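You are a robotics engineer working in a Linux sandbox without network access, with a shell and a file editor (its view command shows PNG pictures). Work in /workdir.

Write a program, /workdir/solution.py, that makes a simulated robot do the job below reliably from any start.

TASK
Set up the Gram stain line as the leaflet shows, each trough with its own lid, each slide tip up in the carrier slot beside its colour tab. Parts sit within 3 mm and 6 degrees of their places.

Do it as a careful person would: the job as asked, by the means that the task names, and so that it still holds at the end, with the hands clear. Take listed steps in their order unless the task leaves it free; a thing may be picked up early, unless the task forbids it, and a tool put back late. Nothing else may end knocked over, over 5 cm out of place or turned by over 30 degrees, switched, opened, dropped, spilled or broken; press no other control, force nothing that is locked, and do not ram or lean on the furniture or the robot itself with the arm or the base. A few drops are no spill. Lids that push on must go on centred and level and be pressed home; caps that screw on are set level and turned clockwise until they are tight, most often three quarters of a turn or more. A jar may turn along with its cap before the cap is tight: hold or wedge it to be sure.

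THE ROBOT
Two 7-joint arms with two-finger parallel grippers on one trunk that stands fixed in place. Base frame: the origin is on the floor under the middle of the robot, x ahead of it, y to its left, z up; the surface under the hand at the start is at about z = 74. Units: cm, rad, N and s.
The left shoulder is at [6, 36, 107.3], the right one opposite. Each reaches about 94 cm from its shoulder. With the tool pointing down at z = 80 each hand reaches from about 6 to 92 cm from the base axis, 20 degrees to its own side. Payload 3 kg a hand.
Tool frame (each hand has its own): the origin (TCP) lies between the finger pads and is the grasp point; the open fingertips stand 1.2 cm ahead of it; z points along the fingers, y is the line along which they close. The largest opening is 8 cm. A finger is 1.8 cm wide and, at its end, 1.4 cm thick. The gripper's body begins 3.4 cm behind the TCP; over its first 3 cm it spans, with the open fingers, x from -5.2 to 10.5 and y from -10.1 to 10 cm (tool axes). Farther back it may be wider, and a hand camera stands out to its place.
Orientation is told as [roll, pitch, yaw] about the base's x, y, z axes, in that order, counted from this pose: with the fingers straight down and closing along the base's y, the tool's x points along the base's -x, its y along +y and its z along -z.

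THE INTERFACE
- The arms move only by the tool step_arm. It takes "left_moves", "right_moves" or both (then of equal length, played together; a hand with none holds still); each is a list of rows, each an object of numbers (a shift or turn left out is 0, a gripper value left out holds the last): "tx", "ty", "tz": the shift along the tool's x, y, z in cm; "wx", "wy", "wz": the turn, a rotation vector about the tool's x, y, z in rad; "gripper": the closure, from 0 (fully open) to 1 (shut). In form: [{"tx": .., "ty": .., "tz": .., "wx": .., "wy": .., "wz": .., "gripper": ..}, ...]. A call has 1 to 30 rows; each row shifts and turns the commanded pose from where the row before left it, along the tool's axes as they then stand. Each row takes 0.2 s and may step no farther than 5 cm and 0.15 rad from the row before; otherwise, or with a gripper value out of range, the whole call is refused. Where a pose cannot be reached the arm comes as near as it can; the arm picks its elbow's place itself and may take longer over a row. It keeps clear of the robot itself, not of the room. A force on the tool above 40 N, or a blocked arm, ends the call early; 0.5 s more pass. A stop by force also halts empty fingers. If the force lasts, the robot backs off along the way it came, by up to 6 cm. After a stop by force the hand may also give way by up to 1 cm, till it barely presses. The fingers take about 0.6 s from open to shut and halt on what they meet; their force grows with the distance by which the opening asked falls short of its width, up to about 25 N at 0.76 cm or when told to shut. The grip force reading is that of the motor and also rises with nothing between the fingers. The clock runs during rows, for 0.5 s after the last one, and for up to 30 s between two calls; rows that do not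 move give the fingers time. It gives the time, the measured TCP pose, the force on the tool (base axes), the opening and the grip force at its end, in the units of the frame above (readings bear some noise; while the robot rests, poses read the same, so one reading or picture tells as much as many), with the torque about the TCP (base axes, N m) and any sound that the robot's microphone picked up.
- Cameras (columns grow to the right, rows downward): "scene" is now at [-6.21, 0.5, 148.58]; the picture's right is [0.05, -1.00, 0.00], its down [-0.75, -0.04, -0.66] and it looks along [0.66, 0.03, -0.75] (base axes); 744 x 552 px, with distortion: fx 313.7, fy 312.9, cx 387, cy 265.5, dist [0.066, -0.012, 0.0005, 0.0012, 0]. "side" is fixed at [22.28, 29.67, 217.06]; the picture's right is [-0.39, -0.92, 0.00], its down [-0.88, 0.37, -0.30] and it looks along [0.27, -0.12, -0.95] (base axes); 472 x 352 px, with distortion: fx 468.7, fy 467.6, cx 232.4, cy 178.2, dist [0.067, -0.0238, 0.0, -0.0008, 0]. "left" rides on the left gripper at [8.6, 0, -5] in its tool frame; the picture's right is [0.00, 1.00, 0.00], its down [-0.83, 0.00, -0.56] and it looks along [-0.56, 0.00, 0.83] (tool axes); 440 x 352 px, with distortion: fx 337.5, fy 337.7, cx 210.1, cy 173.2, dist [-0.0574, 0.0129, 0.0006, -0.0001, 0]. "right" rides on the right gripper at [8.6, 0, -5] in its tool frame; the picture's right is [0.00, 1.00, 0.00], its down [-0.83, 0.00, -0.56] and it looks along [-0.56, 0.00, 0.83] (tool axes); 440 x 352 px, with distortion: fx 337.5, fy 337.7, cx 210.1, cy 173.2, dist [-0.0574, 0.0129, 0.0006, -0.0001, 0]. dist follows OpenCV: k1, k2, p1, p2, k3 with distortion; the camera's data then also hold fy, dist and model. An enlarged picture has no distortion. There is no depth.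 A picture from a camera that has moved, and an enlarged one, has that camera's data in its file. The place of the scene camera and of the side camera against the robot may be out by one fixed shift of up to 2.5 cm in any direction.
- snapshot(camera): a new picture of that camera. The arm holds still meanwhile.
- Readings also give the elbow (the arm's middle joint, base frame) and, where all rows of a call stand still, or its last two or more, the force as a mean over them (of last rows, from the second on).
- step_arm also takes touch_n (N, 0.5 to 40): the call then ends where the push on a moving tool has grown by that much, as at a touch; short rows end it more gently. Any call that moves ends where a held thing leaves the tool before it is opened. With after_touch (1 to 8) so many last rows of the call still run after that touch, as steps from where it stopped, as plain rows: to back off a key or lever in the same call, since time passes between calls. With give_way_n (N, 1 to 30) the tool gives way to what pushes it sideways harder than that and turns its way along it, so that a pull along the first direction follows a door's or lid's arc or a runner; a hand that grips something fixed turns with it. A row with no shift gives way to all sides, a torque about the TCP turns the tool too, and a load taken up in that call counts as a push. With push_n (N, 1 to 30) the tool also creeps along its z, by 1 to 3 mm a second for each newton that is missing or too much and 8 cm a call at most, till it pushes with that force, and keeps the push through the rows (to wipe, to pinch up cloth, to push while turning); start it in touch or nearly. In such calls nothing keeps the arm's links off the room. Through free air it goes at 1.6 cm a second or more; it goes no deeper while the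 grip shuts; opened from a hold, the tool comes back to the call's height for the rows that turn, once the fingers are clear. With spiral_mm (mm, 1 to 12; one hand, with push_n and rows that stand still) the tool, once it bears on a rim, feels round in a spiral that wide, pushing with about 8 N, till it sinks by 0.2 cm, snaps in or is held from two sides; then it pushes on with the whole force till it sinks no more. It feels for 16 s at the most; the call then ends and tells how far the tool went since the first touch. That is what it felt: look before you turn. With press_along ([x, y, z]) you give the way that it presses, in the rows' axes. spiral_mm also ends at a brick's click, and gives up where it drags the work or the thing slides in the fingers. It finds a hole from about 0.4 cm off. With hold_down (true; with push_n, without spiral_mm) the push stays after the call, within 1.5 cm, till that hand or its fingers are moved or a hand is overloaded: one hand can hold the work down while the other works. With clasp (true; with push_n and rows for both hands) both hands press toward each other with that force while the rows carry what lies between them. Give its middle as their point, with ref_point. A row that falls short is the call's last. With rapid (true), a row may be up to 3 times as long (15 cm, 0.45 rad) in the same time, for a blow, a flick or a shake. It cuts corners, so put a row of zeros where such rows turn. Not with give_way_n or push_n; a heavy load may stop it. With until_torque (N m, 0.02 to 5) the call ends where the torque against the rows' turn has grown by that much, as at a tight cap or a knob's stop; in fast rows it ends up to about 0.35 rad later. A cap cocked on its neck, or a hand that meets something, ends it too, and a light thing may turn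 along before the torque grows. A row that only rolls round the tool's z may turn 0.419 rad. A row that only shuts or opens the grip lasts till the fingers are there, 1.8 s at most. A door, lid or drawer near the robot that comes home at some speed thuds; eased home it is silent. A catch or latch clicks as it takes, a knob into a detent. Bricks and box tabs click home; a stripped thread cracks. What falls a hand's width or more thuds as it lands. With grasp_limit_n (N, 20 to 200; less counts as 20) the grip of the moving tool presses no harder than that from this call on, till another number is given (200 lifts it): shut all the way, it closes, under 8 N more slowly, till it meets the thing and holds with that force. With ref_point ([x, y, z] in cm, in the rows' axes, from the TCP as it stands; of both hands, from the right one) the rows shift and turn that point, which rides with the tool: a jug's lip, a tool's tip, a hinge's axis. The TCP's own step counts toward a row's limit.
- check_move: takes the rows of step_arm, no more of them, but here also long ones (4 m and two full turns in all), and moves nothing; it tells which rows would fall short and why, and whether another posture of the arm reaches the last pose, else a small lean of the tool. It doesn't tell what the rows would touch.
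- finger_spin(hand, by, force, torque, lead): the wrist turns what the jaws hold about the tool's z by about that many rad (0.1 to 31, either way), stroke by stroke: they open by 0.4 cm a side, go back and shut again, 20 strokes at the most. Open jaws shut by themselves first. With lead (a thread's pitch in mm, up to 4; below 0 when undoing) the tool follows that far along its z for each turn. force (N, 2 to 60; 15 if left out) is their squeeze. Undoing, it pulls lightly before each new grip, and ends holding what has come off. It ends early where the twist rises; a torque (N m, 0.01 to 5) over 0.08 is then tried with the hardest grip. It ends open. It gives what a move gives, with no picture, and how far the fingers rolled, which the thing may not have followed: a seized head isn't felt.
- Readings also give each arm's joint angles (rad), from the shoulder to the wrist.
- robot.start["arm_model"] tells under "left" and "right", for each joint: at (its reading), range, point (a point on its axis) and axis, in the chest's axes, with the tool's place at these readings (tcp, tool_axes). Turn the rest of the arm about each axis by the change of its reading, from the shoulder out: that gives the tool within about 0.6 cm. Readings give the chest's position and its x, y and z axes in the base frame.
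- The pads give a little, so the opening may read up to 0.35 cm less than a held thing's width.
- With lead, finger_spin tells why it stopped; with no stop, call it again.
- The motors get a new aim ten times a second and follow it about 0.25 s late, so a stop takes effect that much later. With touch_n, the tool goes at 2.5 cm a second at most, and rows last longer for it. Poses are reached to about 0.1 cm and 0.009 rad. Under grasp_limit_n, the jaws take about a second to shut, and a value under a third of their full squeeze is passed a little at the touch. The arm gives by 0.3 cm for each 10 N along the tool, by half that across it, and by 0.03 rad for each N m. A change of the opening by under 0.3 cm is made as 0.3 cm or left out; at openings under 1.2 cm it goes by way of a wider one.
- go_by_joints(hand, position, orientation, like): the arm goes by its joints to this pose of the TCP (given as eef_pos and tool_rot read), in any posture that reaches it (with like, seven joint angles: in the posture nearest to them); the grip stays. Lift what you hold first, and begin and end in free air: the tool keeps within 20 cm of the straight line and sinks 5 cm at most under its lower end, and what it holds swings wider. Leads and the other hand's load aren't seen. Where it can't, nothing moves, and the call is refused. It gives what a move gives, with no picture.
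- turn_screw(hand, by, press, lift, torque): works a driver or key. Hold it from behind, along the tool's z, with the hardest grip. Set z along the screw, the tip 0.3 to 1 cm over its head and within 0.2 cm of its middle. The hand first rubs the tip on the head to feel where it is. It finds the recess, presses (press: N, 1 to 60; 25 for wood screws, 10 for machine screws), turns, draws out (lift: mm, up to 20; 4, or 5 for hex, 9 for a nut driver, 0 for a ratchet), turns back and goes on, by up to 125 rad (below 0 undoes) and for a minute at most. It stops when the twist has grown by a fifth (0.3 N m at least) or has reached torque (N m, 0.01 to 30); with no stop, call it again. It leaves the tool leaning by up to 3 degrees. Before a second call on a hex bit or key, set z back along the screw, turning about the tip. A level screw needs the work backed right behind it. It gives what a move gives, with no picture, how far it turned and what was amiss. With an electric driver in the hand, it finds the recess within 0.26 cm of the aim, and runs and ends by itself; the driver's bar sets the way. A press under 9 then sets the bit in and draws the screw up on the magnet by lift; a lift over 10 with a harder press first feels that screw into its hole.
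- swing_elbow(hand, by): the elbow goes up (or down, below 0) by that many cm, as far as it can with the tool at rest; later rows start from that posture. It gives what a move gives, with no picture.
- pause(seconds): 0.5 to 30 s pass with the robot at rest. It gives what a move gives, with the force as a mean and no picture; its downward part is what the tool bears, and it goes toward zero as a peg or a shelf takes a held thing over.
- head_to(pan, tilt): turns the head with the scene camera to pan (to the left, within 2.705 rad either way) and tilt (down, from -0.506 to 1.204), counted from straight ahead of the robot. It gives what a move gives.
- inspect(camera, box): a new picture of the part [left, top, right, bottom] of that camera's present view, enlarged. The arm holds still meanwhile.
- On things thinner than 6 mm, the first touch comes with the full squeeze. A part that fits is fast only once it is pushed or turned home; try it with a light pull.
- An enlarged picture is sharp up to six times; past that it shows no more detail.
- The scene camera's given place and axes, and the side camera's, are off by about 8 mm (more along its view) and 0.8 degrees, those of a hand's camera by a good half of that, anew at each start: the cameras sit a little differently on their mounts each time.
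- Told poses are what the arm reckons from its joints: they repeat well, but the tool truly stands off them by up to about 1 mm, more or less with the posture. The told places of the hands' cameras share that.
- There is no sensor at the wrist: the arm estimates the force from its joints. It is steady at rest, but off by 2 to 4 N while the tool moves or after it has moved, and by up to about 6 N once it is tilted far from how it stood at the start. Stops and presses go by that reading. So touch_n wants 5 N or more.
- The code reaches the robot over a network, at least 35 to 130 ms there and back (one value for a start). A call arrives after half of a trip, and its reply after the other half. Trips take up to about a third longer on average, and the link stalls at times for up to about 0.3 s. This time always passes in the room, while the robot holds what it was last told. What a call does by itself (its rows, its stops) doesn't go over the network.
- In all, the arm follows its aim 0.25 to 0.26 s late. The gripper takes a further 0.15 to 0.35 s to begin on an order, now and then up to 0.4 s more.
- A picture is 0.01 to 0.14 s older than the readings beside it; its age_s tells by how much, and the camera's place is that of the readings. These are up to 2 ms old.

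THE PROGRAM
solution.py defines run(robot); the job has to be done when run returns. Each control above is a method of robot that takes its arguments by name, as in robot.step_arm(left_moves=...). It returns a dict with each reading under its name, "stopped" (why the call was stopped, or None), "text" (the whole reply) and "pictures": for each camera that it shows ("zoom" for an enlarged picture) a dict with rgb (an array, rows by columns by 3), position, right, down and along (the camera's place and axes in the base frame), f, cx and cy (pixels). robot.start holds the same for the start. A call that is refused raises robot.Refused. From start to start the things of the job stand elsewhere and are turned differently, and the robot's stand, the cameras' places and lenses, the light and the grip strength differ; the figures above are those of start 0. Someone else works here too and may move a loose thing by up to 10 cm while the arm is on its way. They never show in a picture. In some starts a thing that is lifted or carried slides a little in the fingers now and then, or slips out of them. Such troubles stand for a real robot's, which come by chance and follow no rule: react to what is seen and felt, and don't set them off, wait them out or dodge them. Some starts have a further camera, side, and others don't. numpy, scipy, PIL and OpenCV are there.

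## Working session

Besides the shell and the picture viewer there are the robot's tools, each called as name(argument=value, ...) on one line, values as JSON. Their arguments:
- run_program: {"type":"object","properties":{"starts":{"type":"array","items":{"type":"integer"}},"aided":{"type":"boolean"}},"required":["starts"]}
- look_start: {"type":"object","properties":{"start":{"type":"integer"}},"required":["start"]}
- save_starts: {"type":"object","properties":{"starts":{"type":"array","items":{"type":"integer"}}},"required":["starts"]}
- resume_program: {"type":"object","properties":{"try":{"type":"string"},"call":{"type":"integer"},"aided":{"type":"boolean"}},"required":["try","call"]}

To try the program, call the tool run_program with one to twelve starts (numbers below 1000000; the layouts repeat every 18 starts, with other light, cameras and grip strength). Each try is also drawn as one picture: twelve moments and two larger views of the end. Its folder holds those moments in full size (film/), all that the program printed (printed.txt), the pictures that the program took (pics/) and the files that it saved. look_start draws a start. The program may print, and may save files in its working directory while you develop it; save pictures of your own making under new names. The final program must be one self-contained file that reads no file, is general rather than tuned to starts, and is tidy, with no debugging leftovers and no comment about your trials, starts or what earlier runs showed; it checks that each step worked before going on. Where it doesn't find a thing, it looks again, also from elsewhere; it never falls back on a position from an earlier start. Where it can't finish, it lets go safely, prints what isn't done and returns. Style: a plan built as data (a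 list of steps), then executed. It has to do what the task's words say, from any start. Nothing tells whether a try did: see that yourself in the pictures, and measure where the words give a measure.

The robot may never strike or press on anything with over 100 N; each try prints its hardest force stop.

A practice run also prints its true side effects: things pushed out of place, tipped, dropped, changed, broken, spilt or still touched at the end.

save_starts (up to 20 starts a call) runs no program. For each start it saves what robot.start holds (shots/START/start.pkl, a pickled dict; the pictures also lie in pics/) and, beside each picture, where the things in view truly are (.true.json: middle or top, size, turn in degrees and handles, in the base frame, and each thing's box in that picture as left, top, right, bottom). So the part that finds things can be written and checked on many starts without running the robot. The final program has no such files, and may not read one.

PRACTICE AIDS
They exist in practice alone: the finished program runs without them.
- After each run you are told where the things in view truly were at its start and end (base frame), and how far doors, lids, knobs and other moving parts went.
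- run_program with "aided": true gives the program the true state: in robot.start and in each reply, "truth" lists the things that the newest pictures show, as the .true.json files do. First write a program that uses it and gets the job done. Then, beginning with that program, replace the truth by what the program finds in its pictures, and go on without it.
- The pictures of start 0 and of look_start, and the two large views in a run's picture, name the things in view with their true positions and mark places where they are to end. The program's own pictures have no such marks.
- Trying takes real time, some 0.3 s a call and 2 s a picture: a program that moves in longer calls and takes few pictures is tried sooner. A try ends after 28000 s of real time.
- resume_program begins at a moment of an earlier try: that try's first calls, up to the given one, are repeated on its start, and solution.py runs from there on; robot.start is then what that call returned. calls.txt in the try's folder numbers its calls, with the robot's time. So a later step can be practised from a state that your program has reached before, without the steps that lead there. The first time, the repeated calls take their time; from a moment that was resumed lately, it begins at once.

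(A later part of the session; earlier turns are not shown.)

```bash
cd /workdir && cat src/a_head.py src/e_parts.py src/g_job.py
```

```text
"""Sets up the Gram stain line: troughs, lids, drip pan, carrier and slides, in the leaflet's order.

Lengths are in cm, angles in rad, and poses are 4 x 4 matrices. Every part is found by fitting the
outline of its shape to a picture. The rack serves as the target that calibrates the cameras.
"""
import heapq
import itertools
from collections import Counter, namedtuple
from contextlib import suppress
from functools import lru_cache

import cv2
import numpy as np
from scipy.optimize import linear_sum_assignment
from scipy.spatial.transform import Rotation


# ---------------------------------------------------------------- poses

def pose(shift=(0, 0, 0), turn=(0, 0, 0)):
    """The pose with this position and this rotation vector."""
    result = np.eye(4)
    result[:3, :3] = cv2.Rodrigues(np.array(turn, float))[0]
    result[:3, 3] = shift
    return result


def flat(x, y, z, yaw=0.0):
    return pose((x, y, z), (0, 0, yaw))


def nudge(six):
    return pose(six[:3], six[3:6])


def inv(frame):
    result = np.eye(4)
    result[:3, :3] = frame[:3, :3].T
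    result[:3, 3] = -frame[:3, :3].T @ frame[:3, 3]
    return result


def apply(frame, points):
    return np.asarray(points, float) @ frame[:3, :3].T + frame[:3, 3]


def turn_of(frame):
    return Rotation.from_matrix(frame[:3, :3]).as_rotvec()


def yaw_of(frame):
    return float(np.arctan2(frame[1, 0], frame[0, 0]))


def tilt_of(frame):
    return float(np.arctan2(np.hypot(*frame[:2, 2]), frame[2, 2]))


def wrap(angle, period=2 * np.pi):
    return (angle + period / 2) % period - period / 2


def raised(frame, height):
    return pose((0, 0, height)) @ frame


def at_height(frame, height):
    return raised(frame, height - frame[2, 3])


def apart(first, second):
    """The level distance between two poses."""
    return float(np.linalg.norm(first[:2, 3] - second[:2, 3]))


def unit(vectors):
    return vectors / (np.linalg.norm(vectors, axis=-1, keepdims=True) + 1e-12)


def ramp(values, zero, one):
    return np.clip((values - zero) / (one - zero), 0, 1)


def span(half, step):
    count = int(round(half / step))
    return np.arange(-count, count + 1) * step


# ---------------------------------------------------------------- the parts

HALF_TURN = flat(0, 0, 0, np.pi)
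ON_END, ON_SIDE = pose(turn=(0, np.pi / 2, 0)), pose(turn=(np.pi / 2, 0, 0))
# An overturned lid lies on its knob, or on that and a long edge. One hand can turn it only as far as onto an edge.
LID_ON_BACK = [pose(turn=(roll, 0, 0)) for roll in (np.pi, 2.39, -2.39)]
LID_BRINKS = [pose(edge, turn) @ inv(pose(edge)) for edge, turn in (
    ((0, -2.4, 0), (0.9, 0, 0)), ((5.4, 0, 0), (0, 1.05, 0)), ((5.4, 0, 0), (0, 1.31, 0)))]

Grip = namedtuple("Grip", "tcp width cost")
# rescues: further grips, for a part that lies badly; entry: how deep the part sinks into its seat;
# room: how much wider than the part the fingers open; squeeze: their force limit.
Kind = namedtuple("Kind", "make_shape grips rescues entry room squeeze", defaults=(1.2, 200))


def top_grips(width, tips, offsets, yaw=0.0, cost=0.0):
    """Ways to take a part by two faces `width` apart, with the fingertips down to the height `tips` on it."""
    result = []
    for offset, lean in itertools.product(offsets, (0, -0.1, 0.1, -0.2, 0.2, -0.3, 0.3, -0.42, 0.42)):
        tcp = tool_pose(offset, 0, tips + 1.2 * np.cos(lean) + 0.9 * abs(np.sin(lean)), 0, lean, yaw)
        result += [Grip(side @ tcp, width, cost + 0.1 * abs(offset)) for side in (np.eye(4), HALF_TURN)]
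    return result


def box_grips(length, width, height, rolls=(np.eye(4), ON_SIDE)):
    """Ways to take a box that lies any way up, by two long faces, from all round their edges."""
    result = []
    for roll, angle in itertools.product(rolls, np.arange(24) * np.pi / 12):
        _, across, deep = np.abs(roll[:3, :3] @ (length, width, height))
        for x, z in itertools.product((-1, 0, 1), repeat=2):
            if x * np.sin(angle) + z * np.cos(angle) > 0.6 * np.hypot(x, z) + 0.01:
                tcp = pose((x * (length / 2 - 0.8), 0, z * max(deep / 2 - 0.8, 0.6)), (0, angle, 0)) @ DOWN
                result += [Grip(pose((0, 0, height / 2)) @ roll @ tcp @ side, across, 3 + 0.3 * abs(x))
                           for side in (np.eye(4), HALF_TURN)]
    return result


def wall_grips(height):
    """Ways to take an open box by an end wall, with one finger in its mouth."""
    return [Grip(side @ pose((x, 0.35 * np.tan(lean), height - 0.6), (lean, 0, 0)) @ tool_pose(0, 0, 0, yaw=np.pi / 2),
                 0.3, 3) for x in (-5.25, 5.25) for lean in span(0.75, 0.15) for side in (np.eye(4), HALF_TURN)]


def knob_grips():
    """Ways to take a lid by the ends of its knob, from one long side."""
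    return [Grip(side @ pose((0, y, 2.2), (np.pi / 2, 0, 0)) @ tool_pose(0, 0, 0, yaw=np.pi / 2), 3.6, 3 - y)
            for y in (-0.6, -1.0, -1.25, -1.45) for side in (np.eye(4), HALF_TURN)]


KINDS = {
    "trough": Kind(trough_shape, top_grips(4.8, 4.1, (0, -1.7, 1.7, -3.3, 3.3)),
                   box_grips(10.8, 4.8, 6.0) + wall_grips(6.0), RIM),
    "lid": Kind(lid_shape, top_grips(1.4, 1.25, (0, -0.8, 0.8)) + top_grips(3.6, 1.25, (0,), np.pi / 2, 0.8),
                box_grips(10.8, 4.8, 1.7, [np.eye(4)]) + knob_grips(), 0.7),
    "drip pan": Kind(pan_shape, top_grips(4.8, 1.35, (0, -3.3, 3.3)) + top_grips(0.3, 1.35, (-5.25, 5.25), np.pi / 2),
                     box_grips(10.8, 4.8, 2.2) + wall_grips(2.2) + top_grips(0.3, 1.7, (-5.25, 5.25), np.pi / 2), RIM),
    "carrier": Kind(carrier_shape,
                    top_grips(3.6, 2.2, (0, -2, 2, -4, 4)) + top_grips(3.6, 2.65, (0, -2, 2, -4, 4), cost=1),
                    box_grips(9.9, 3.6, 3.4), 1.9, room=0.8),
    "slide": Kind(slide_shape, top_grips(2.6, 5.95, (0,)), [], 3.0, squeeze=20),
}

# The part of this kind and colour goes to `seat`, which is a pose on the rack, once `after` is in its place.
Step = namedtuple("Step", "kind colour seat after")


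def make_plan(tab_colours):
    """The leaflet's steps. The slides go in from the far slot to the near one, each beside the tab of its colour."""
    stains = list(zip(("purple", "brown", "white", "red"), BAYS))
    return ([Step("trough", colour, flat(0, bay, 0), None) for colour, bay in stains]
            + [Step("lid", colour, flat(0, bay, 5.3), ("trough", colour)) for colour, bay in stains]
            + [Step("drip pan", "teal", flat(0, BAYS[4], 0), None),
               Step("carrier", "black", flat(0, BAYS[4], 0.3), ("drip pan", "teal"))]
            + [Step("slide", colour, flat(slot, BAYS[4], 0.7), ("carrier", "black"))
               for colour, slot in zip(tab_colours, SLOTS)])


class Part:
    """A loose part and its step of the plan. `place` is where it was last seen, and None while it is in a hand."""

    def __init__(self, step):
        self.step, self.kind = step, KINDS[step.kind]
        self.name = f"{step.colour} {step.kind}"
        self.shape = self.kind.make_shape(step.colour)
        self.is_slide = step.kind == "slide"
        self.place = None
        self.lost = False
        self.seated = False
        self.tried = []
        # The ways in which it can lie on the bench, in the order of how much it takes to set it upright.
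        turns = [np.eye(4)] if step.kind in ("lid", "slide") else [np.eye(4), ON_END, ON_SIDE, ON_SIDE @ ON_SIDE]
        self.rests = [self.grounded(turn @ inv(self.shape.middle)) for turn in turns]
        # The postures in which it is looked for, and the brinks from which it tips upright when it is let go.
        self.postures, self.brinks = self.rests[:3], []
        if step.kind == "lid":
            self.postures += [self.grounded(turn @ inv(self.shape.middle)) for turn in LID_ON_BACK]
            self.brinks = [self.grounded(brink @ side) for brink in LID_BRINKS for side in (np.eye(4), HALF_TURN)]

    def grounded(self, place):
        return raised(place, -lowest(self.shape, place))

    def doubt(self):
        """Notes that the part has to be looked for before anything more is done with it."""
        self.seated, self.lost = False, True

    def nearest_rest(self, place):
        """The number of the rest that is most like a pose, and that rest turned end for end if need be."""
        options = [(number, rest @ side) for number, rest in enumerate(self.rests) for side in (np.eye(4), HALF_TURN)]
        return min(options, key=lambda option: tilt_of(place @ inv(option[1])))

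    def flattened(self, place, level):
        """The pose laid quite flat on the bench, or None if it leans or is raised."""
        rest = self.nearest_rest(place)[1]
        spot = place @ inv(rest)
        if tilt_of(spot) < 0.05 and spot[2, 3] < level + 0.3:
            return flat(*spot[:2, 3], level, yaw_of(spot)) @ rest
        return None

    def refit(self, views, place):
        """Fits a pose anew, and returns it with its merit.

        The outline of a box does not tell which face is its top. The labels do, and the detail of a mouth or slots.
        """
        count, unseen = {"trough": (2, 0.02), "drip pan": (2, 0.02), "carrier": (4, 0.04)}.get(self.step.kind, (1, 0))
        rolls = [self.shape.middle @ pose(turn=(2 * np.pi * index / count, 0, 0)) @ inv(self.shape.middle)
                 for index in range(count)]
        finds = [align(views, self.shape, place @ roll, (0.3, 0.3, 0.3, 0.06, 0.06, 0.06), rounds)
                 for roll in rolls for rounds in (0, 8)]
        return max(finds, key=lambda find: 0.15 * find[1] + (unevenness(views, self.shape, find[0]) or unseen))

    def pinches(self):
        """For a part that leans or is hemmed in: level grips all along it, and the rest in which they leave it."""
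        roll = np.arctan2(*self.place[2, 1:3])
        level = self.shape.middle @ pose(turn=(-roll, 0, 0))
        points, grips = apply(inv(level), self.shape.points), []
        slant, breadth = max(zip(np.abs([np.cos(roll), np.sin(roll)]), self.shape.size[1:]))
        for tips in span(1.2, 0.3):
            across = points[points[:, 2] > tips + 0.2, 1]
            if len(across) and np.ptp(across) > slant * breadth - 0.05:
                between = level @ flat(0, (across.min() + across.max()) / 2, 0)
                grips += [grip._replace(tcp=between @ grip.tcp)
                          for grip in top_grips(np.ptp(across), tips, span(4.4, 0.4), cost=3 * tips)]
        return sorted(grips, key=lambda grip: grip.cost), self.grounded(inv(level))

    def hangings(self, seat):
        """The poses in which a part hangs on the rim of its seat, by an end or by a side."""
        entry, (length, width, _) = self.kind.entry, self.shape.size
        return [seat @ pose((x * entry / 2, y * entry / 2, entry / 2), (y * entry / width, -x * entry / length, 0))
                for x, y in ((1, 0), (-1, 0), (0, 1), (0, -1)) if not self.is_slide]

    def fits(self, seat, place):
        """Whether a pose is as near to the seat as that of a part that sits in it."""
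        error = inv(seat) @ turned_like(place, seat)
        play, lean = (0.4, 0.09) if self.is_slide or self.step.kind == "carrier" else (0.3, 0.04)
        return np.abs(error[:2, 3]).max() < play and abs(error[2, 3]) < 0.35 and tilt_of(error) < lean


def lowest(shape, place):
    return apply(place, shape.corners)[..., 2].min()


def highest(shape, place):
    return apply(place, shape.corners)[..., 2].max()


def turned_like(place, reference):
    """The pose, or the same turned end for end, whichever is more like the reference."""
    return place if place[:3, 0] @ reference[:3, 0] >= 0 else place @ HALF_TURN


# ---------------------------------------------------------------- handling

LOOK_BACK = 8.0
ATTEMPTS = 10
ROUNDS = 3
# How a load may shift between the pads: mostly down, and round the line along which they close.
HOLD_SPREAD = (0.1, 0.06, 0.4, 0.008, 0.02, 0.008)

Transfer = namedtuple("Transfer", "hand grip goal")


class Job(Scene):
    """Carries out the plan."""

    def __init__(self, robot):
        super().__init__(robot)
        # A picture that holds nothing to fit ends in a numerical error, which is a trouble like any other.
        self.troubles = (Trouble, robot.Refused, ValueError, IndexError, cv2.error)
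        self.busy = None

    def prepare(self):
        """Calibrates the cameras, draws up the plan and finds the parts."""
        self.park_all()
        self.find_rack()
        for hand in self.hands:
            self.calibrate(hand, first=hand is self.hands[0])
        self.calibrate_head()
        self.find_leaflet()
        tab_colours, tip_colours = self.find_stand()
        self.parts = {(step.kind, step.colour): Part(step) for step in make_plan(tab_colours)}
        for colour, y in zip(tip_colours, HOLDERS):
            self.parts["slide", colour].place = self.stand @ flat(0, y, SLIDE_FOOT)
        self.survey()

    def goal(self, part):
        """Where a part belongs. The slides follow the carrier, which has some play in the pan."""
        if not part.is_slide:
            return self.rack @ part.step.seat
        carrier = self.parts[part.step.after]
        return carrier.place @ inv(carrier.step.seat) @ part.step.seat

    def crowding(self, part, place, grip):
        """How tight it is for the gripper to take or leave a part at this pose: infinite if there is no room."""
        tool = place @ grip.tcp
        way = [backed(tool, distance) for distance in (0, 2.5, 5, LOOK_BACK)]
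        fingers = Shape(finger_blocks(grip.width + part.kind.room))
        finger_gap = min(self.clearance(fingers, frame, part) for frame in way[:2])
        if finger_gap < 0.1 or lowest(fingers, tool) < self.level() + 0.15:
            return np.inf
        palm_gap = min(gap(PALM, tool, part.shape, place), lowest(PALM, tool) - self.level(),
                       *(self.clearance(PALM, frame, part) for frame in way))
        if palm_gap < 0.35:
            return np.inf
        return float(ramp(finger_gap, 0.8, 0.1) + 2 * ramp(palm_gap, 1.5, 0.35))

    def with_room(self, part, grips):
        """Those of the grips for which there is room where the part lies."""
        return [grip for grip in grips if tilt_of(part.place @ grip.tcp @ DOWN) < MOST_LEAN
                and np.isfinite(self.crowding(part, part.place, grip))]

    def transfers(self, part, origin, goals, grips):
        """Yields the ways in which one hand can take a part from origin to one of the goals, the best first."""
        queue, at_origin = [], {}
        for hand, grip in itertools.product(self.hands, grips):
            take = origin @ grip.tcp
            effort = grip.cost + hand.effort(take) + 0.3 * sum(earlier is grip for earlier in part.tried)
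            for goal in goals if np.isfinite(effort) else ():
                leave = goal @ grip.tcp
                cost = effort + hand.effort(leave)
                if np.isfinite(cost):
                    winding = abs(hand.coordinates(take)[5] - hand.coordinates(leave)[5])
                    camera_beyond = leave[:3, 0] @ self.rack[:3, 0] > 0.5
< truncated lines 331-382 >
...]):
            verdicts = {}

            def leads_on(transfer):
                if id(transfer.goal) not in verdicts:
                    spot = transfer.goal @ inv(rest)
                    onward = [spot @ flat(0, 0, 0, yaw) @ better for yaw in span(np.pi, np.pi / 2)[1:]
                              for better in part.rests[:number]] or [seat, seat @ HALF_TURN]
                    verdicts[id(transfer.goal)] = any(self.transfers(part, transfer.goal, onward, every))
                return verdicts[id(transfer.goal)]

            goals = [spot @ rest @ side for spot in spots for side in (np.eye(4), HALF_TURN)[:1 + bool(number)]]
            transfer = self.choose(part, filter(leads_on, self.transfers(part, part.place, goals, grips)))
            if transfer:
                return transfer
        return None

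    def tippings(self, part, origin, spots):
        """Yields the transfers after which an overturned part tips upright onto one of the spots."""
        return self.transfers(part, origin, [spot @ brink for spot in spots for brink in part.brinks], part.kind.rescues)

    def rescue(self, part, seat):
        """A transfer that tips an overturned lid upright, or that moves a part as it lies to a better spot; or None."""
        spots, (pinches, as_it_lies) = self.free_spots(part, seat), part.pinches()
        if part.brinks and tilt_of(part.place) > 1:
            transfer = self.choose(part, self.tippings(part, part.place, spots))
            if transfer:
                return transfer
            posture = min(part.postures, key=lambda posture: tilt_of(posture @ inv(as_it_lies)))

            def hardship(spot):
                for hand, grip, goal in self.tippings(part, spot @ posture, [s for s in spots if apart(s, spot) < 1]):
                    return hand.effort(spot @ posture @ grip.tcp) + hand.effort(goal @ grip.tcp)
                return np.inf

            spots = sorted(spots, key=hardship)[:6]
        goals = [spot @ as_it_lies for spot in spots]
        return self.choose(part, self.transfers(part, part.place, goals, self.with_room(part, pinches)[:400]))

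    def next_transfer(self, part, seat):
        """The transfer that takes a part to its seat or else on a detour, by an ordinary grip if that can be."""
        for grips in (part.kind.grips, part.kind.grips + part.kind.rescues):
            transfer = (self.choose(part, self.transfers(part, part.place, [seat, seat @ HALF_TURN], grips))
                        or not part.is_slide and self.detour(part, seat, grips))
            if transfer:
                return transfer
        transfer = not part.is_slide and self.rescue(part, seat)
        if not transfer:
            raise Trouble("no hand can take it to its place")
        return transfer

    def measure(self, view, part):
        """The pose of a part that should be near the place that is known for it."""
        flattened = part.flattened(part.place, self.level())
        if part.is_slide:
            place, share = track(view, part.shape, part.place, (0.2, 0.2, 0.1, 0.015, 0.04, 0.03))
        elif flattened is None:
            place, share = track(view, part.shape, part.place, (0.2, 0.2, 0.12, 0.02, 0.02, 0.02))
        else:
            starts = [flattened, match(view, part.shape, flattened, 2.5, span(0.15, 0.03), 0.15)[0]]
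            place, share = max((track(view, part.shape, start, (0.3, 0.3, 0.06, 0.002, 0.002, 0.03))
                                for start in starts), key=lambda found: found[1])
        if share < 0.5:
            raise Trouble("it is not where it was")
        return place

    def pick(self, part, transfer):
        """Takes hold of a part. Returns False if the transfer must be chosen anew, as when the part has been moved."""
        hand, grip, _ = transfer
        self.travel(hand, backed(part.place @ grip.tcp, LOOK_BACK), grip.width + part.kind.room)
        if not self.feasible(part, transfer):
            part.tried += [grip] * 10
            return False
        expected, part.place = part.place, self.measure(self.look(hand), part)
        shift = inv(expected) @ part.place
        if np.linalg.norm(shift[:3, 3]) > 1.5 or np.linalg.norm(turn_of(shift)) > 0.12:
            return False
        tool = part.place @ grip.tcp
        if hand.feel([backed(tool, LOOK_BACK - 1.5), tool]):
            if np.linalg.norm(hand.aim[:3, 3] - tool[:3, 3]) > 0.5:
                raise Trouble("the hand met something on its way down")
            hand.move([backed(hand.aim, 0.2)])
        hand.grip(0, grasp_limit_n=part.kind.squeeze)
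        if not max(grip.width - 0.45, 0.1) < hand.opening < grip.width + 0.3:
            raise Trouble("the fingers did not close on it")
        self.take_up(hand, part, grip)
        return True

    def take_up(self, hand, part, grip):
        """Measures how a part sits in the fingers that have closed on it, before it is lifted."""
        view = self.look(hand)
        if part.is_slide:
            place = self.measure(view, part)
        else:
            # The pads have centred the part between them and turned it square to them.
            off = inv(hand.aim) @ part.place @ grip.tcp
            place = hand.aim @ pose(off[:3, 3] * (1, 0, 1), turn_of(off) * (0, 1, 0)) @ inv(grip.tcp)
            if outline(view, part.shape, place).worth.sum() > 12:
                seen, share = settle(view, part.shape, place, (0.1, 0.05, 0.06, 0.004, 0.004, 0.006), pivot=hand.aim)
                if share < 0.55:
                    seen, share = track(view, part.shape, place, (0.3, 0.08, 0.2, 0.02, 0.04, 0.02), hand.aim)
                if share < 0.5:
                    raise Trouble("it has moved from where it was")
                place = seen
        hand.refuge, hand.held = place, inv(hand.aim) @ place
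        hand.load, part.place, part.seated = part, None, False

    def check_hold(self, hand):
        """Measures how the load has shifted in the fingers. Returns the view, in which the load is now known."""
        view, shape = self.look(hand), hand.load.shape
        place = hand.aim @ hand.held
        if outline(view, shape, place).worth.sum() > 12:
            pivot = flat(*hand.aim[:3, 3], np.arctan2(-hand.aim[0, 1], hand.aim[1, 1]))
            seen, share = track(view, shape, place, HOLD_SPREAD, pivot)
            if share < 0.5:
                seen, share = track(view, shape, place, np.multiply(HOLD_SPREAD, (6, 1, 2, 1, 7, 1)), pivot)
            if share < 0.5:
                raise Trouble("it is not seen in the hand")
            if displacement(view, shape, place, seen) > 2.5:
                hand.held = inv(hand.aim) @ seen
        view.things.append((shape, hand.aim @ hand.held))
        return view

    def sight_seat(self, view, part):
        """Where a part's seat shows in a hand's view, going by the rack and by what sits in it."""
        pivot = pose(self.goal(part)[:3, 3])
        bearers = [(RACK, self.rack)] + [(other.shape, other.place) for other in self.parts.values() if other.seated
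                                         and other is not part and other.step.kind in ("trough", "drip pan")]
        values, _ = fit([(view, shape, lambda v, place=place: (view.pose, pivot @ flat(*v) @ inv(pivot) @ place))
                         for shape, place in bearers], (0.15, 0.15, 0.05, 0.002), (10, 6, 3, 2))
        drift = pivot @ flat(*values) @ inv(pivot)
        if part.is_slide:
            carrier = self.parts[part.step.after]
            carrier.place = inv(drift) @ line_up(view, carrier.shape, drift @ self.goal(carrier))
        return drift @ self.goal(part)

    def carry(self, hand, goal):
        """Carries the load to above a pose, and looks how it has fared."""
        corners = self.route(hand, hand.aim, goal @ inv(hand.held), hand.load, hand.held)
        hand.move(corners, 3.5)
        self.check_hold(hand)
        return at_height(goal, (corners[1] @ hand.held)[2, 3])

    def insert(self, hand, goal):
        """Lowers the load into its seat, lined up with what the hand's camera shows of both."""
        part, aside = hand.load, np.eye(4)
        hover = part.kind.entry + 0.7
        if hand.feel([place @ inv(hand.held) for place in (self.carry(hand, goal), raised(goal, hover))]):
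            raise Trouble("it met something above its place")
        for look in range(8):
            seat = aside @ turned_like(self.sight_seat(self.check_hold(hand), part), goal)
            above, within, home = (raised(seat, height) @ inv(hand.held) for height in (hover, hover / 2, -0.4))
            off = inv(seat) @ hand.aim @ hand.held
            if look % 3 < 2 and (np.linalg.norm(off[:2, 3]) > 0.3 or np.linalg.norm(turn_of(off)) > 0.025):
                hand.move([above], 1)
                continue
            # Once it is in its slot, a slide draws the carrier to the middle of the pan.
            centring = pose((self.rack @ part.step.seat - self.goal(part))[:3, 3])
            hand.feel([above, above, within, centring @ home], 0.25)
            if not part.is_slide and (hand.measured @ hand.held - seat)[2, 3] > 0.2:
                hand.feel_round()
                self.check_hold(hand)
            reached = hand.measured @ hand.held
            if reached[2, 3] - seat[2, 3] < min(0.42 * part.kind.entry, 0.5) and tilt_of(reached) < 0.05:
                return
            # A part that hangs on the rim leans away from it.
            if tilt_of(reached) > 0.035:
                aside = pose((*0.25 * unit(reached[:2, 2]), 0)) @ aside
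            hand.move([raised(hand.aim, hover + seat[2, 3] - lowest(part.shape, reached))], 1)
        if part.step.after is not None and not part.is_slide:
            self.parts[part.step.after].doubt()
        raise Trouble("it does not go into its place")

    def set_down(self, hand, goal):
        """Carries the load to a pose, and lowers it there till it stands."""
        if not hand.feel([place @ inv(hand.held) for place in (self.carry(hand, goal), raised(goal, 0.8))]):
            hand.feel([raised(goal, -0.3) @ inv(hand.held)], 0.25)

    def release(self, hand, part):
        if hand.load is part:
            part.place, hand.load = hand.measured @ hand.held, None
        hand.grip(hand.opening + part.kind.room)
        hand.move([backed(hand.aim, LOOK_BACK)], 2.5)

    def note_place(self, part, seat, place):
        """Notes whether a part that was seen at this pose sits in the seat that was seen with it."""
        part.seated, part.lost = part.fits(seat, place), False
        part.place = self.goal(part) if part.seated else place

    def inspect_seat(self, view, part):
        """Measures a part that was just let go against its seat. If it may be amiss it counts as lost."""
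        seat = self.sight_seat(view, part)
        spread = (0.1, 0.1, 0.15, 0.02, 0.04, 0.03) if part.is_slide else (0.15, 0.15, 0.15, 0.02, 0.02, 0.02)
        place, share = track(view, part.shape, seat, spread)
        for start in part.hangings(seat):
            other, other_share = settle(view, part.shape, start, (0.4, 0.3, 0.2, 0.04, 0.03, 0.02), (8, 5, 3, 2))
            if other_share > share - 0.02 and not part.fits(seat, other):
                place, share = other, other_share
        if share > 0.6:
            self.note_place(part, seat, place)
        part.lost = not part.seated

    def attempt(self, part):
        """One try at bringing a part to its place, or a stage nearer to it."""
        seat = self.goal(part)
        if part.lost or part.place is None:
            self.note_place(part, seat, self.find_again(part, seat))
            if part.seated:
                return
        hand, grip, goal = transfer = self.next_transfer(part, seat)
        direct = apart(goal, seat) < 0.01
        self.busy = hand
        if not self.pick(part, transfer):
            return
        part.tried.append(grip)
        if direct:
            self.insert(hand, goal)
            self.release(hand, part)
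            self.inspect_seat(self.look(hand), part)
        else:
            hand.refuge = goal
            self.set_down(hand, goal)
            self.release(hand, part)
            part.lost = part.flattened(goal, self.level()) is None

    def recover(self, hand, part):
        """After a trouble: puts down what the hand still holds, and leaves it empty and clear of the things."""
        try:
            if hand.load is part and hand.opening > 0.05:
                hand.raise_elbow()
                self.set_down(hand, hand.refuge)
        except self.troubles:
            if hand.opening > 0.05:
                hand.feel([raised(hand.aim, self.level() - lowest(part.shape, hand.aim @ hand.held))])
        finally:
            fallen = hand.load is part and hand.opening <= 0.05
            self.release(hand, part)
            if fallen:
                part.place = flat(*part.place[:2, 3], self.level(), yaw_of(part.place))

    def do_step(self, part):
        """Once what bears a part is in place, tries till the part is too, or the same trouble has come three times."""
        troubles = Counter()
        for _ in range(ATTEMPTS):
            if part.seated or part.step.after is not None and not self.parts[part.step.after].seated:
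                return
            self.busy = None
            try:
                self.attempt(part)
            except self.troubles as trouble:
                print(f"{part.name}: {trouble}")
                troubles[str(trouble)] += 1
                part.doubt()
                if self.busy is not None:
                    self.recover(self.busy, part)
                if self.busy is None or troubles[str(trouble)] == 3:
                    return

    def review(self):
        """Looks over the rack with the head. A part that does not show in its seat counts as lost."""
        self.park_all()
        view = self.watch(self.rack, 9, 24, 10)
        for part in self.parts.values():
            if part.seated and outline(view, part.shape, part.place).worth.sum() > 12:
                if settle(view, part.shape, part.place, (0.15, 0.15, 0.15, 0.01, 0.01, 0.01))[1] < 0.4:
                    part.doubt()

    def missing(self):
        return [part.name for part in self.parts.values() if not part.seated] if self.parts else ["every step"]

    def execute(self):
        """Goes through the plan, and again for the steps that have failed."""
        for _ in range(ROUNDS):
            try:
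                if not self.parts:
                    self.prepare()
                for part in self.parts.values():
                    self.do_step(part)
                self.review()
            except self.troubles as trouble:
                print(f"Interrupted: {trouble}")
            if not self.missing():
                return


def run(robot):
    job = Job(robot)
    job.execute()
    print("Not done: " + ", ".join(job.missing()) if job.missing() else "The stain line is set up.")
```

```bash
cd /workdir && cat src/f_scene.py
```

```text
# ---------------------------------------------------------------- the bench

TIP_COLOURS = ["white", "orange", "yellow", "blue", "pink", "green"]
# Views of the rack for a hand's camera: how far toward the hand's side it looks, distance, yaw and pitch.
RACK_VIEWS = [(0, 44, 0, 0.1), (8, 24, 0, -0.35), (8, 24, 1.1, 0), (8, 24, 0, 0.4), (8, 24, -1.1, 0), (2, 19, 0, 0)]
# Points of bare bench and the middles of the patches in which parts are looked for, in the rack's frame.
BARE_BENCH = np.array([(x, y, -PLATE) for x in np.arange(-17, 10, 1.0) for y in np.arange(-45, 45, 1.0)
                       if x < -9 or x > 7 or abs(y) > 24])
PATCHES = [[(x, y) for x in (-11, 8, 27) for y in (side - 18, side, side + 18)] for side in (44, 0, -44)]


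class Scene:
    """The robot, and what it knows of the bench."""

    def __init__(self, robot):
        self.robot = robot
        self.hands = [Hand(robot, "left"), Hand(robot, "right")]
        self.head = Camera()
        self.overview = robot.start["pictures"]["scene"]
        self.rack = self.stand = self.leaflet = None
        self.parts = {}

    def level(self):
        return self.rack[2, 3] - PLATE if self.rack is not None else BENCH_HEIGHT

    def things(self, without=None):
        """Shape and pose of all that is known to stand on the bench."""
        known = [(RACK, self.rack), (RACK_PLATE, self.rack), (STAND, self.stand), (LEAFLET, self.leaflet)]
        known += [(part.shape, part.place) for part in self.parts.values() if part is not without]
        return [(shape, place) for shape, place in known if place is not None]

    def clearance(self, shape, place, without=None):
        return min([gap(shape, place, *thing) for thing in self.things(without)], default=3.0)

    def route(self, hand, start, end, load=None, held=None):
        """The two corners of the lowest way from start to end that passes clear over everything."""
        bodies = [(hand.shape(), np.eye(4))]
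        floor = self.level() + 9
        if load is not None:
            bodies.append((load.shape, held))
            floor = 1 + max([highest(part.shape, part.place) for part in self.parts.values() if part is not load
                             and part.place is not None and not part.seated and not part.is_slide],
                            default=self.level() + 1)
        for rise in range(20):
            corners = [raised(tool, max(0, *(rise + floor - lowest(shape, tool @ offset) for shape, offset in bodies)))
                       for tool in (start, end)]
            if all(min(self.clearance(shape, tool @ offset, load), lowest(shape, tool @ offset) - self.level()) > 0.99
                   for tool in hand.leg(*corners, 2.0) for shape, offset in bodies):
                break
        return corners

    def travel(self, hand, end, opening=None):
        """Takes an empty hand to a pose above the things, with the other hand out of its way."""
        self.park_all(but=hand)
        hand.move(self.route(hand, hand.aim, end) + [end], opening=opening)
        hand.raise_elbow()

    def park(self, hand):
        if hand.resting():
            return
        with suppress(Trouble):
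            hand.move(self.route(hand, hand.aim, hand.rest) + [hand.rest], opening=FULL_OPENING)
            hand.raise_elbow()
        if hand.wound_up or not hand.resting():
            with suppress(Trouble):
                hand.move([at_height(hand.aim, max(hand.aim[2, 3], hand.rest[2, 3]))])
            hand.unwind()

    def park_all(self, but=None):
        for hand in self.hands:
            if hand is not but:
                self.park(hand)

    def look(self, hand):
        view = hand.camera.view(hand.picture())
        view.things = self.things() + [(Shape(finger_blocks(hand.opening)), hand.aim)]
        return view

    def zoom(self, points):
        """An enlarged picture from the head that holds these points."""
        whole = self.head.view(self.overview)
        pixels = whole.project(points)
        low = pixels.min(0).clip(0, whole.size - 41)
        high = pixels.max(0).clip(low + 40, whole.size - 1)
        return self.robot.inspect(camera="scene", box=[int(edge) for edge in (*low, *high)])["pictures"]["zoom"]

    def watch(self, frame, half_x, half_y, height):
        """A view from the head of the space that stands on this rectangle."""
        box = list(itertools.product((-half_x, half_x), (-half_y, half_y), (0, height)))
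        view = self.head.view(self.zoom(apply(frame, box)))
        view.things = self.things()
        return view

    def turn_head(self, pan):
        self.robot.head_to(pan=float(pan), tilt=self.robot.start["head pan, tilt"][1])
        self.overview = self.robot.snapshot(camera="scene")["pictures"]["scene"]

    def find_rack(self):
        """Finds the rack roughly with the head, which turns from side to side if need be, and then faces it."""
        for pan in (0, 0.6, -0.6):
            self.turn_head(pan)
            middle = flat(0, 0, 0, pan) @ flat(55, 0, BENCH_HEIGHT + PLATE)
            self.head.balance(self.overview, apply(middle @ flat(10, 0, 0), BARE_BENCH))
            place, score = match(self.head.view(self.overview), RACK, pose(middle[:3, 3]), 35, span(0.5, 0.05), 0.3)
            self.head.balance(self.overview, apply(place, BARE_BENCH))
            view = self.watch(place, 14, 30, 2)
            place, score = match(view, RACK, place, 9, span(0.06, 0.015), 0.25)
            if score * settle(view, RACK, place, (1.5, 1.5, 1.5, 0.015, 0.015, 0.03), (8, 6, 4, 3, 2))[1] > 0.15:
                self.rack = place
                self.turn_head(np.arctan2(place[1, 3], place[0, 3]))
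                return
        raise Trouble("the rack was not found")

    def calibrate(self, hand, first):
        """Finds how a hand's camera sits, from several views of the rack. The first hand also places the rack."""
        pictures = []
        for aside, distance, yaw, pitch in RACK_VIEWS:
            tool = hand.facing(apply(self.rack, (0, aside * hand.side, 0)), distance, yaw_of(self.rack) + yaw, pitch)
            if np.isfinite(hand.strain(tool)) and hand.can_follow([tool]):
                self.travel(hand, tool)
                pictures.append(hand.picture())
                if len(pictures) == 1:
                    hand.camera.balance(pictures[0], apply(self.rack, BARE_BENCH))
                    if first:
                        self.rack = match(hand.camera.view(pictures[0]), RACK, self.rack, 9, span(0.06, 0.015), 0.25)[0]
                        hand.camera.balance(pictures[0], apply(self.rack, BARE_BENCH))
        views = [hand.camera.view(picture) for picture in pictures]
        for view in views:
            view.things = [(Shape(finger_blocks(hand.opening)), view.told @ inv(CAMERA_MOUNT))]
        rack_spread = (1.5, 1.5, 0.1, 0.02) if first else (0.15, 0.15, 0.05, 0.003)
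        sights = [(view, RACK, lambda v, view=view: (view.told @ nudge(v), self.rack @ flat(*v[6:]))) for view in views]
        values, shares = fit(sights, (0.5, 0.5, 0.6, 0.012, 0.012, 0.012, *rack_spread), (16, 10, 6, 4, 3, 2))
        if len(views) < 3 or np.median(shares) < 0.5:
            raise Trouble(f"the {hand.name} camera could not be calibrated")
        hand.camera.correction = nudge(values)
        if first:
            self.rack = self.rack @ flat(*values[6:])
        self.park(hand)

    def calibrate_head(self):
        view = self.watch(self.rack, 16, 30, 2)
        apparent = match(view, RACK, self.rack, 9, span(0.06, 0.015), 0.25)[0]
        rough = inv(view.told) @ self.rack @ inv(apparent) @ view.told
        view.pose = view.told @ rough
        values, _ = fit([(view, RACK, lambda v: (view.told @ rough @ nudge(v), self.rack))],
                        (1.5, 1.5, 1.5, 0.015, 0.015, 0.015), (6, 4, 3, 2))
        self.head.correction = rough @ nudge(values)
        self.head.balance(self.overview, apply(self.rack, BARE_BENCH))

    def find_leaflet(self):
        """Finds the leaflet, so that the hands can keep clear of it."""
        behind = at_height(self.rack @ flat(24, 0, 0), self.level())
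        view = self.watch(behind @ flat(4, 0, 0), 20, 36, 24)
        leaflet, score = match(view, LEAFLET, behind @ LEAFLET_LEAN, 18, span(0.4, 0.05), 0.8)
        if score > 0.3:
            self.leaflet = track(view, LEAFLET, leaflet, (0.8, 0.8, 0, 0, 0.02, 0.04), leaflet @ inv(LEAFLET_LEAN))[0]

    def find_stand(self):
        """Finds the slide stand, with the head or else a hand. Returns the colours of the tabs and of the slides."""
        behind = at_height(self.rack @ flat(14, 0, 0), self.level())
        dots = np.array(list(itertools.product((-0.2, 0, 0.2), (-0.6, 0, 0.6))))
        tabs = [apply(self.rack, [(x + a, TAB_ROW + b, 1.0) for a, b in dots]) for x in SLOTS]
        for view in itertools.chain([self.watch(behind @ flat(-4, 0, 0), 14, 27, 8)],
                                    self.peer(apply(behind, (-6, -3, 2)), 48, (-0.6, 0.6, 0))):
            stand = match(view, STAND, behind, 10, span(0.3, 0.03), 0.3)[0]
            stand, share = settle(view, STAND, stand, (0.4, 0.4, 0, 0, 0, 0.02), (6, 4, 2))
            tips = [apply(stand, [(0, y + b, SLIDE_FOOT + 6.5 + a) for a, b in dots]) for y in HOLDERS]
            colours, likenesses = zip(*(read_colours(view, patches, TIP_COLOURS) for patches in (tabs, tips)))
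            if min(share, *likenesses) > 0.25:
                self.stand = stand
                return colours
        raise Trouble("the slide stand or the colour tabs could not be made out")

    def regions(self):
        return [[at_height(self.rack @ flat(x, y, 0), self.level()) for x, y in patches] for patches in PATCHES]

    def survey(self):
        """Looks over the whole bench with the head for the parts, as they stand at first."""
        regions = [(self.watch(middles[4], 30, 30, 6), middles) for middles in self.regions()]
        for part in self.parts.values():
            if part.place is None:
                finds = []
                for view, middles in regions:
                    view.things = self.things()
                    finds.append(search(view, part.shape, middles, 10))
                place, merit = max(finds, key=lambda find: find[1])
                part.lost = merit < 0.3
                part.place = None if part.lost else place

    def peer(self, target, distance, turns):
        """Yields views of a point from the nearer hand's camera, with the wrist turned this far from its easy yaw."""
        hand = min(self.hands, key=lambda hand: np.linalg.norm(hand.shoulder - target))
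        for turn in turns:
            for pitch in (0, -0.3, 0.3):
                tool = hand.facing(target, distance, hand.easy_yaw(pose(target)) + turn, pitch)
                if (np.isfinite(hand.strain(tool)) and self.clearance(gripper_shape(FULL_OPENING), tool) > 2
                        and hand.can_follow([tool])):
                    self.travel(hand, tool, FULL_OPENING)
                    yield self.look(hand)
                    break

    def outlooks(self, part):
        """Yields views in which to look for a part, each with the middles of the patches to be searched in it."""
        if part.place is not None:
            self.park_all()
            middle = flat(*part.place[:2, 3], self.level())
            yield self.watch(middle, 20, 20, 8), [middle @ flat(x, y, 0) for x in (-6, 6) for y in (-6, 6)]
        for middles in self.regions():
            self.park_all()
            yield self.watch(middles[4], 30, 30, 6), middles
        for middles in self.regions():
            for view in self.peer(middles[1][:3, 3] + (10, 0, 0), 48, (0,)):
                yield view, middles

    def examine(self, part, lead, guesses):
        """Looks from all round at the place of a lead, to tell how a part lies there. Returns its pose, or None."""
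        shape, target = part.shape, (lead @ part.shape.middle)[:3, 3]
        views = list(self.peer(target, 25, (-2, -0.7, 0.7, 2)))
        for view in views:
            view.things = [thing for thing in view.things if thing[0] is not shape]
        return self.identify(views, part, target, guesses) if len(views) > 1 else None

    def identify(self, views, part, target, guesses):
        """Finds the pose of a part that may lie any way up, and lean on other things."""
        shape = part.shape
        finds = [align(views, shape, guess, (0.3, 0.3, 0.3, 0.03, 0.03, 0.03)) for guess in guesses]
        for rest in part.postures if not part.is_slide and max(merit for _, merit in finds) < 0.8 else ():
            spot = flat(*target[:2], self.level()) @ rest
            leads = [match(view, shape, raised(spot, height), 8, span(1.5, 0.2), 0.4, wary)[0]
                     for view in views for height, wary in ((0, True), (1.6, True), (1.6, False), (7, True))]
            leads.sort(key=lambda lead: -sum(rate(view, shape, lead, lead[None], 8)[0] for view in views))
            finds += [align(views, shape, lead, (0.6, 0.6, 0.6, 0.2, 0.2, 0.12), 10) for lead in leads[:2]]
        place, merit = max(finds, key=lambda find: find[1])
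        for again in range(4):
            place, merit = part.refit(views, place)
            if again and not 0.3 < merit < 0.8:
                break
        # An open trough has much the same outline as one with its lid on.
        covering = part.step.kind == "lid" and place[2, 3] > self.level() + 5
        return place if merit > (0.8 if covering else 0.55) else None

    def find_again(self, part, seat):
        """Looks for a part near where it was last, then over the whole bench. Returns its pose."""
        tried = []
        for lead in self.leads(part, seat):
            if all(apart(lead, other) > 4 for other in tried):
                tried.append(lead)
                guesses = [guess for guess in (lead, part.place, seat) if guess is not None and apart(lead, guess) < 6]
                place = self.examine(part, lead, guesses)
                if place is not None:
                    flattened = part.flattened(place, self.level())
                    return place if flattened is None else flattened
        raise Trouble("it was not found")

    def leads(self, part, seat):
        """Yields rough poses at which a lost part may be, the likeliest first."""
        last = [] if part.place is None else [part.place]
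        if part.is_slide or last and apart(part.place, seat) < 2:
            yield from last + [seat]
        for view, middles in self.outlooks(part) if not part.is_slide else ():
            view.things = self.things(part)
            place, score = max((match(view, part.shape, middle @ rest, 10, span(1.5, 0.25), 0.5)
                                for middle in middles for rest in part.rests[:3]), key=lambda found: found[1])
            if score > 0.3:
                yield place
            yield from last
            last = []
```

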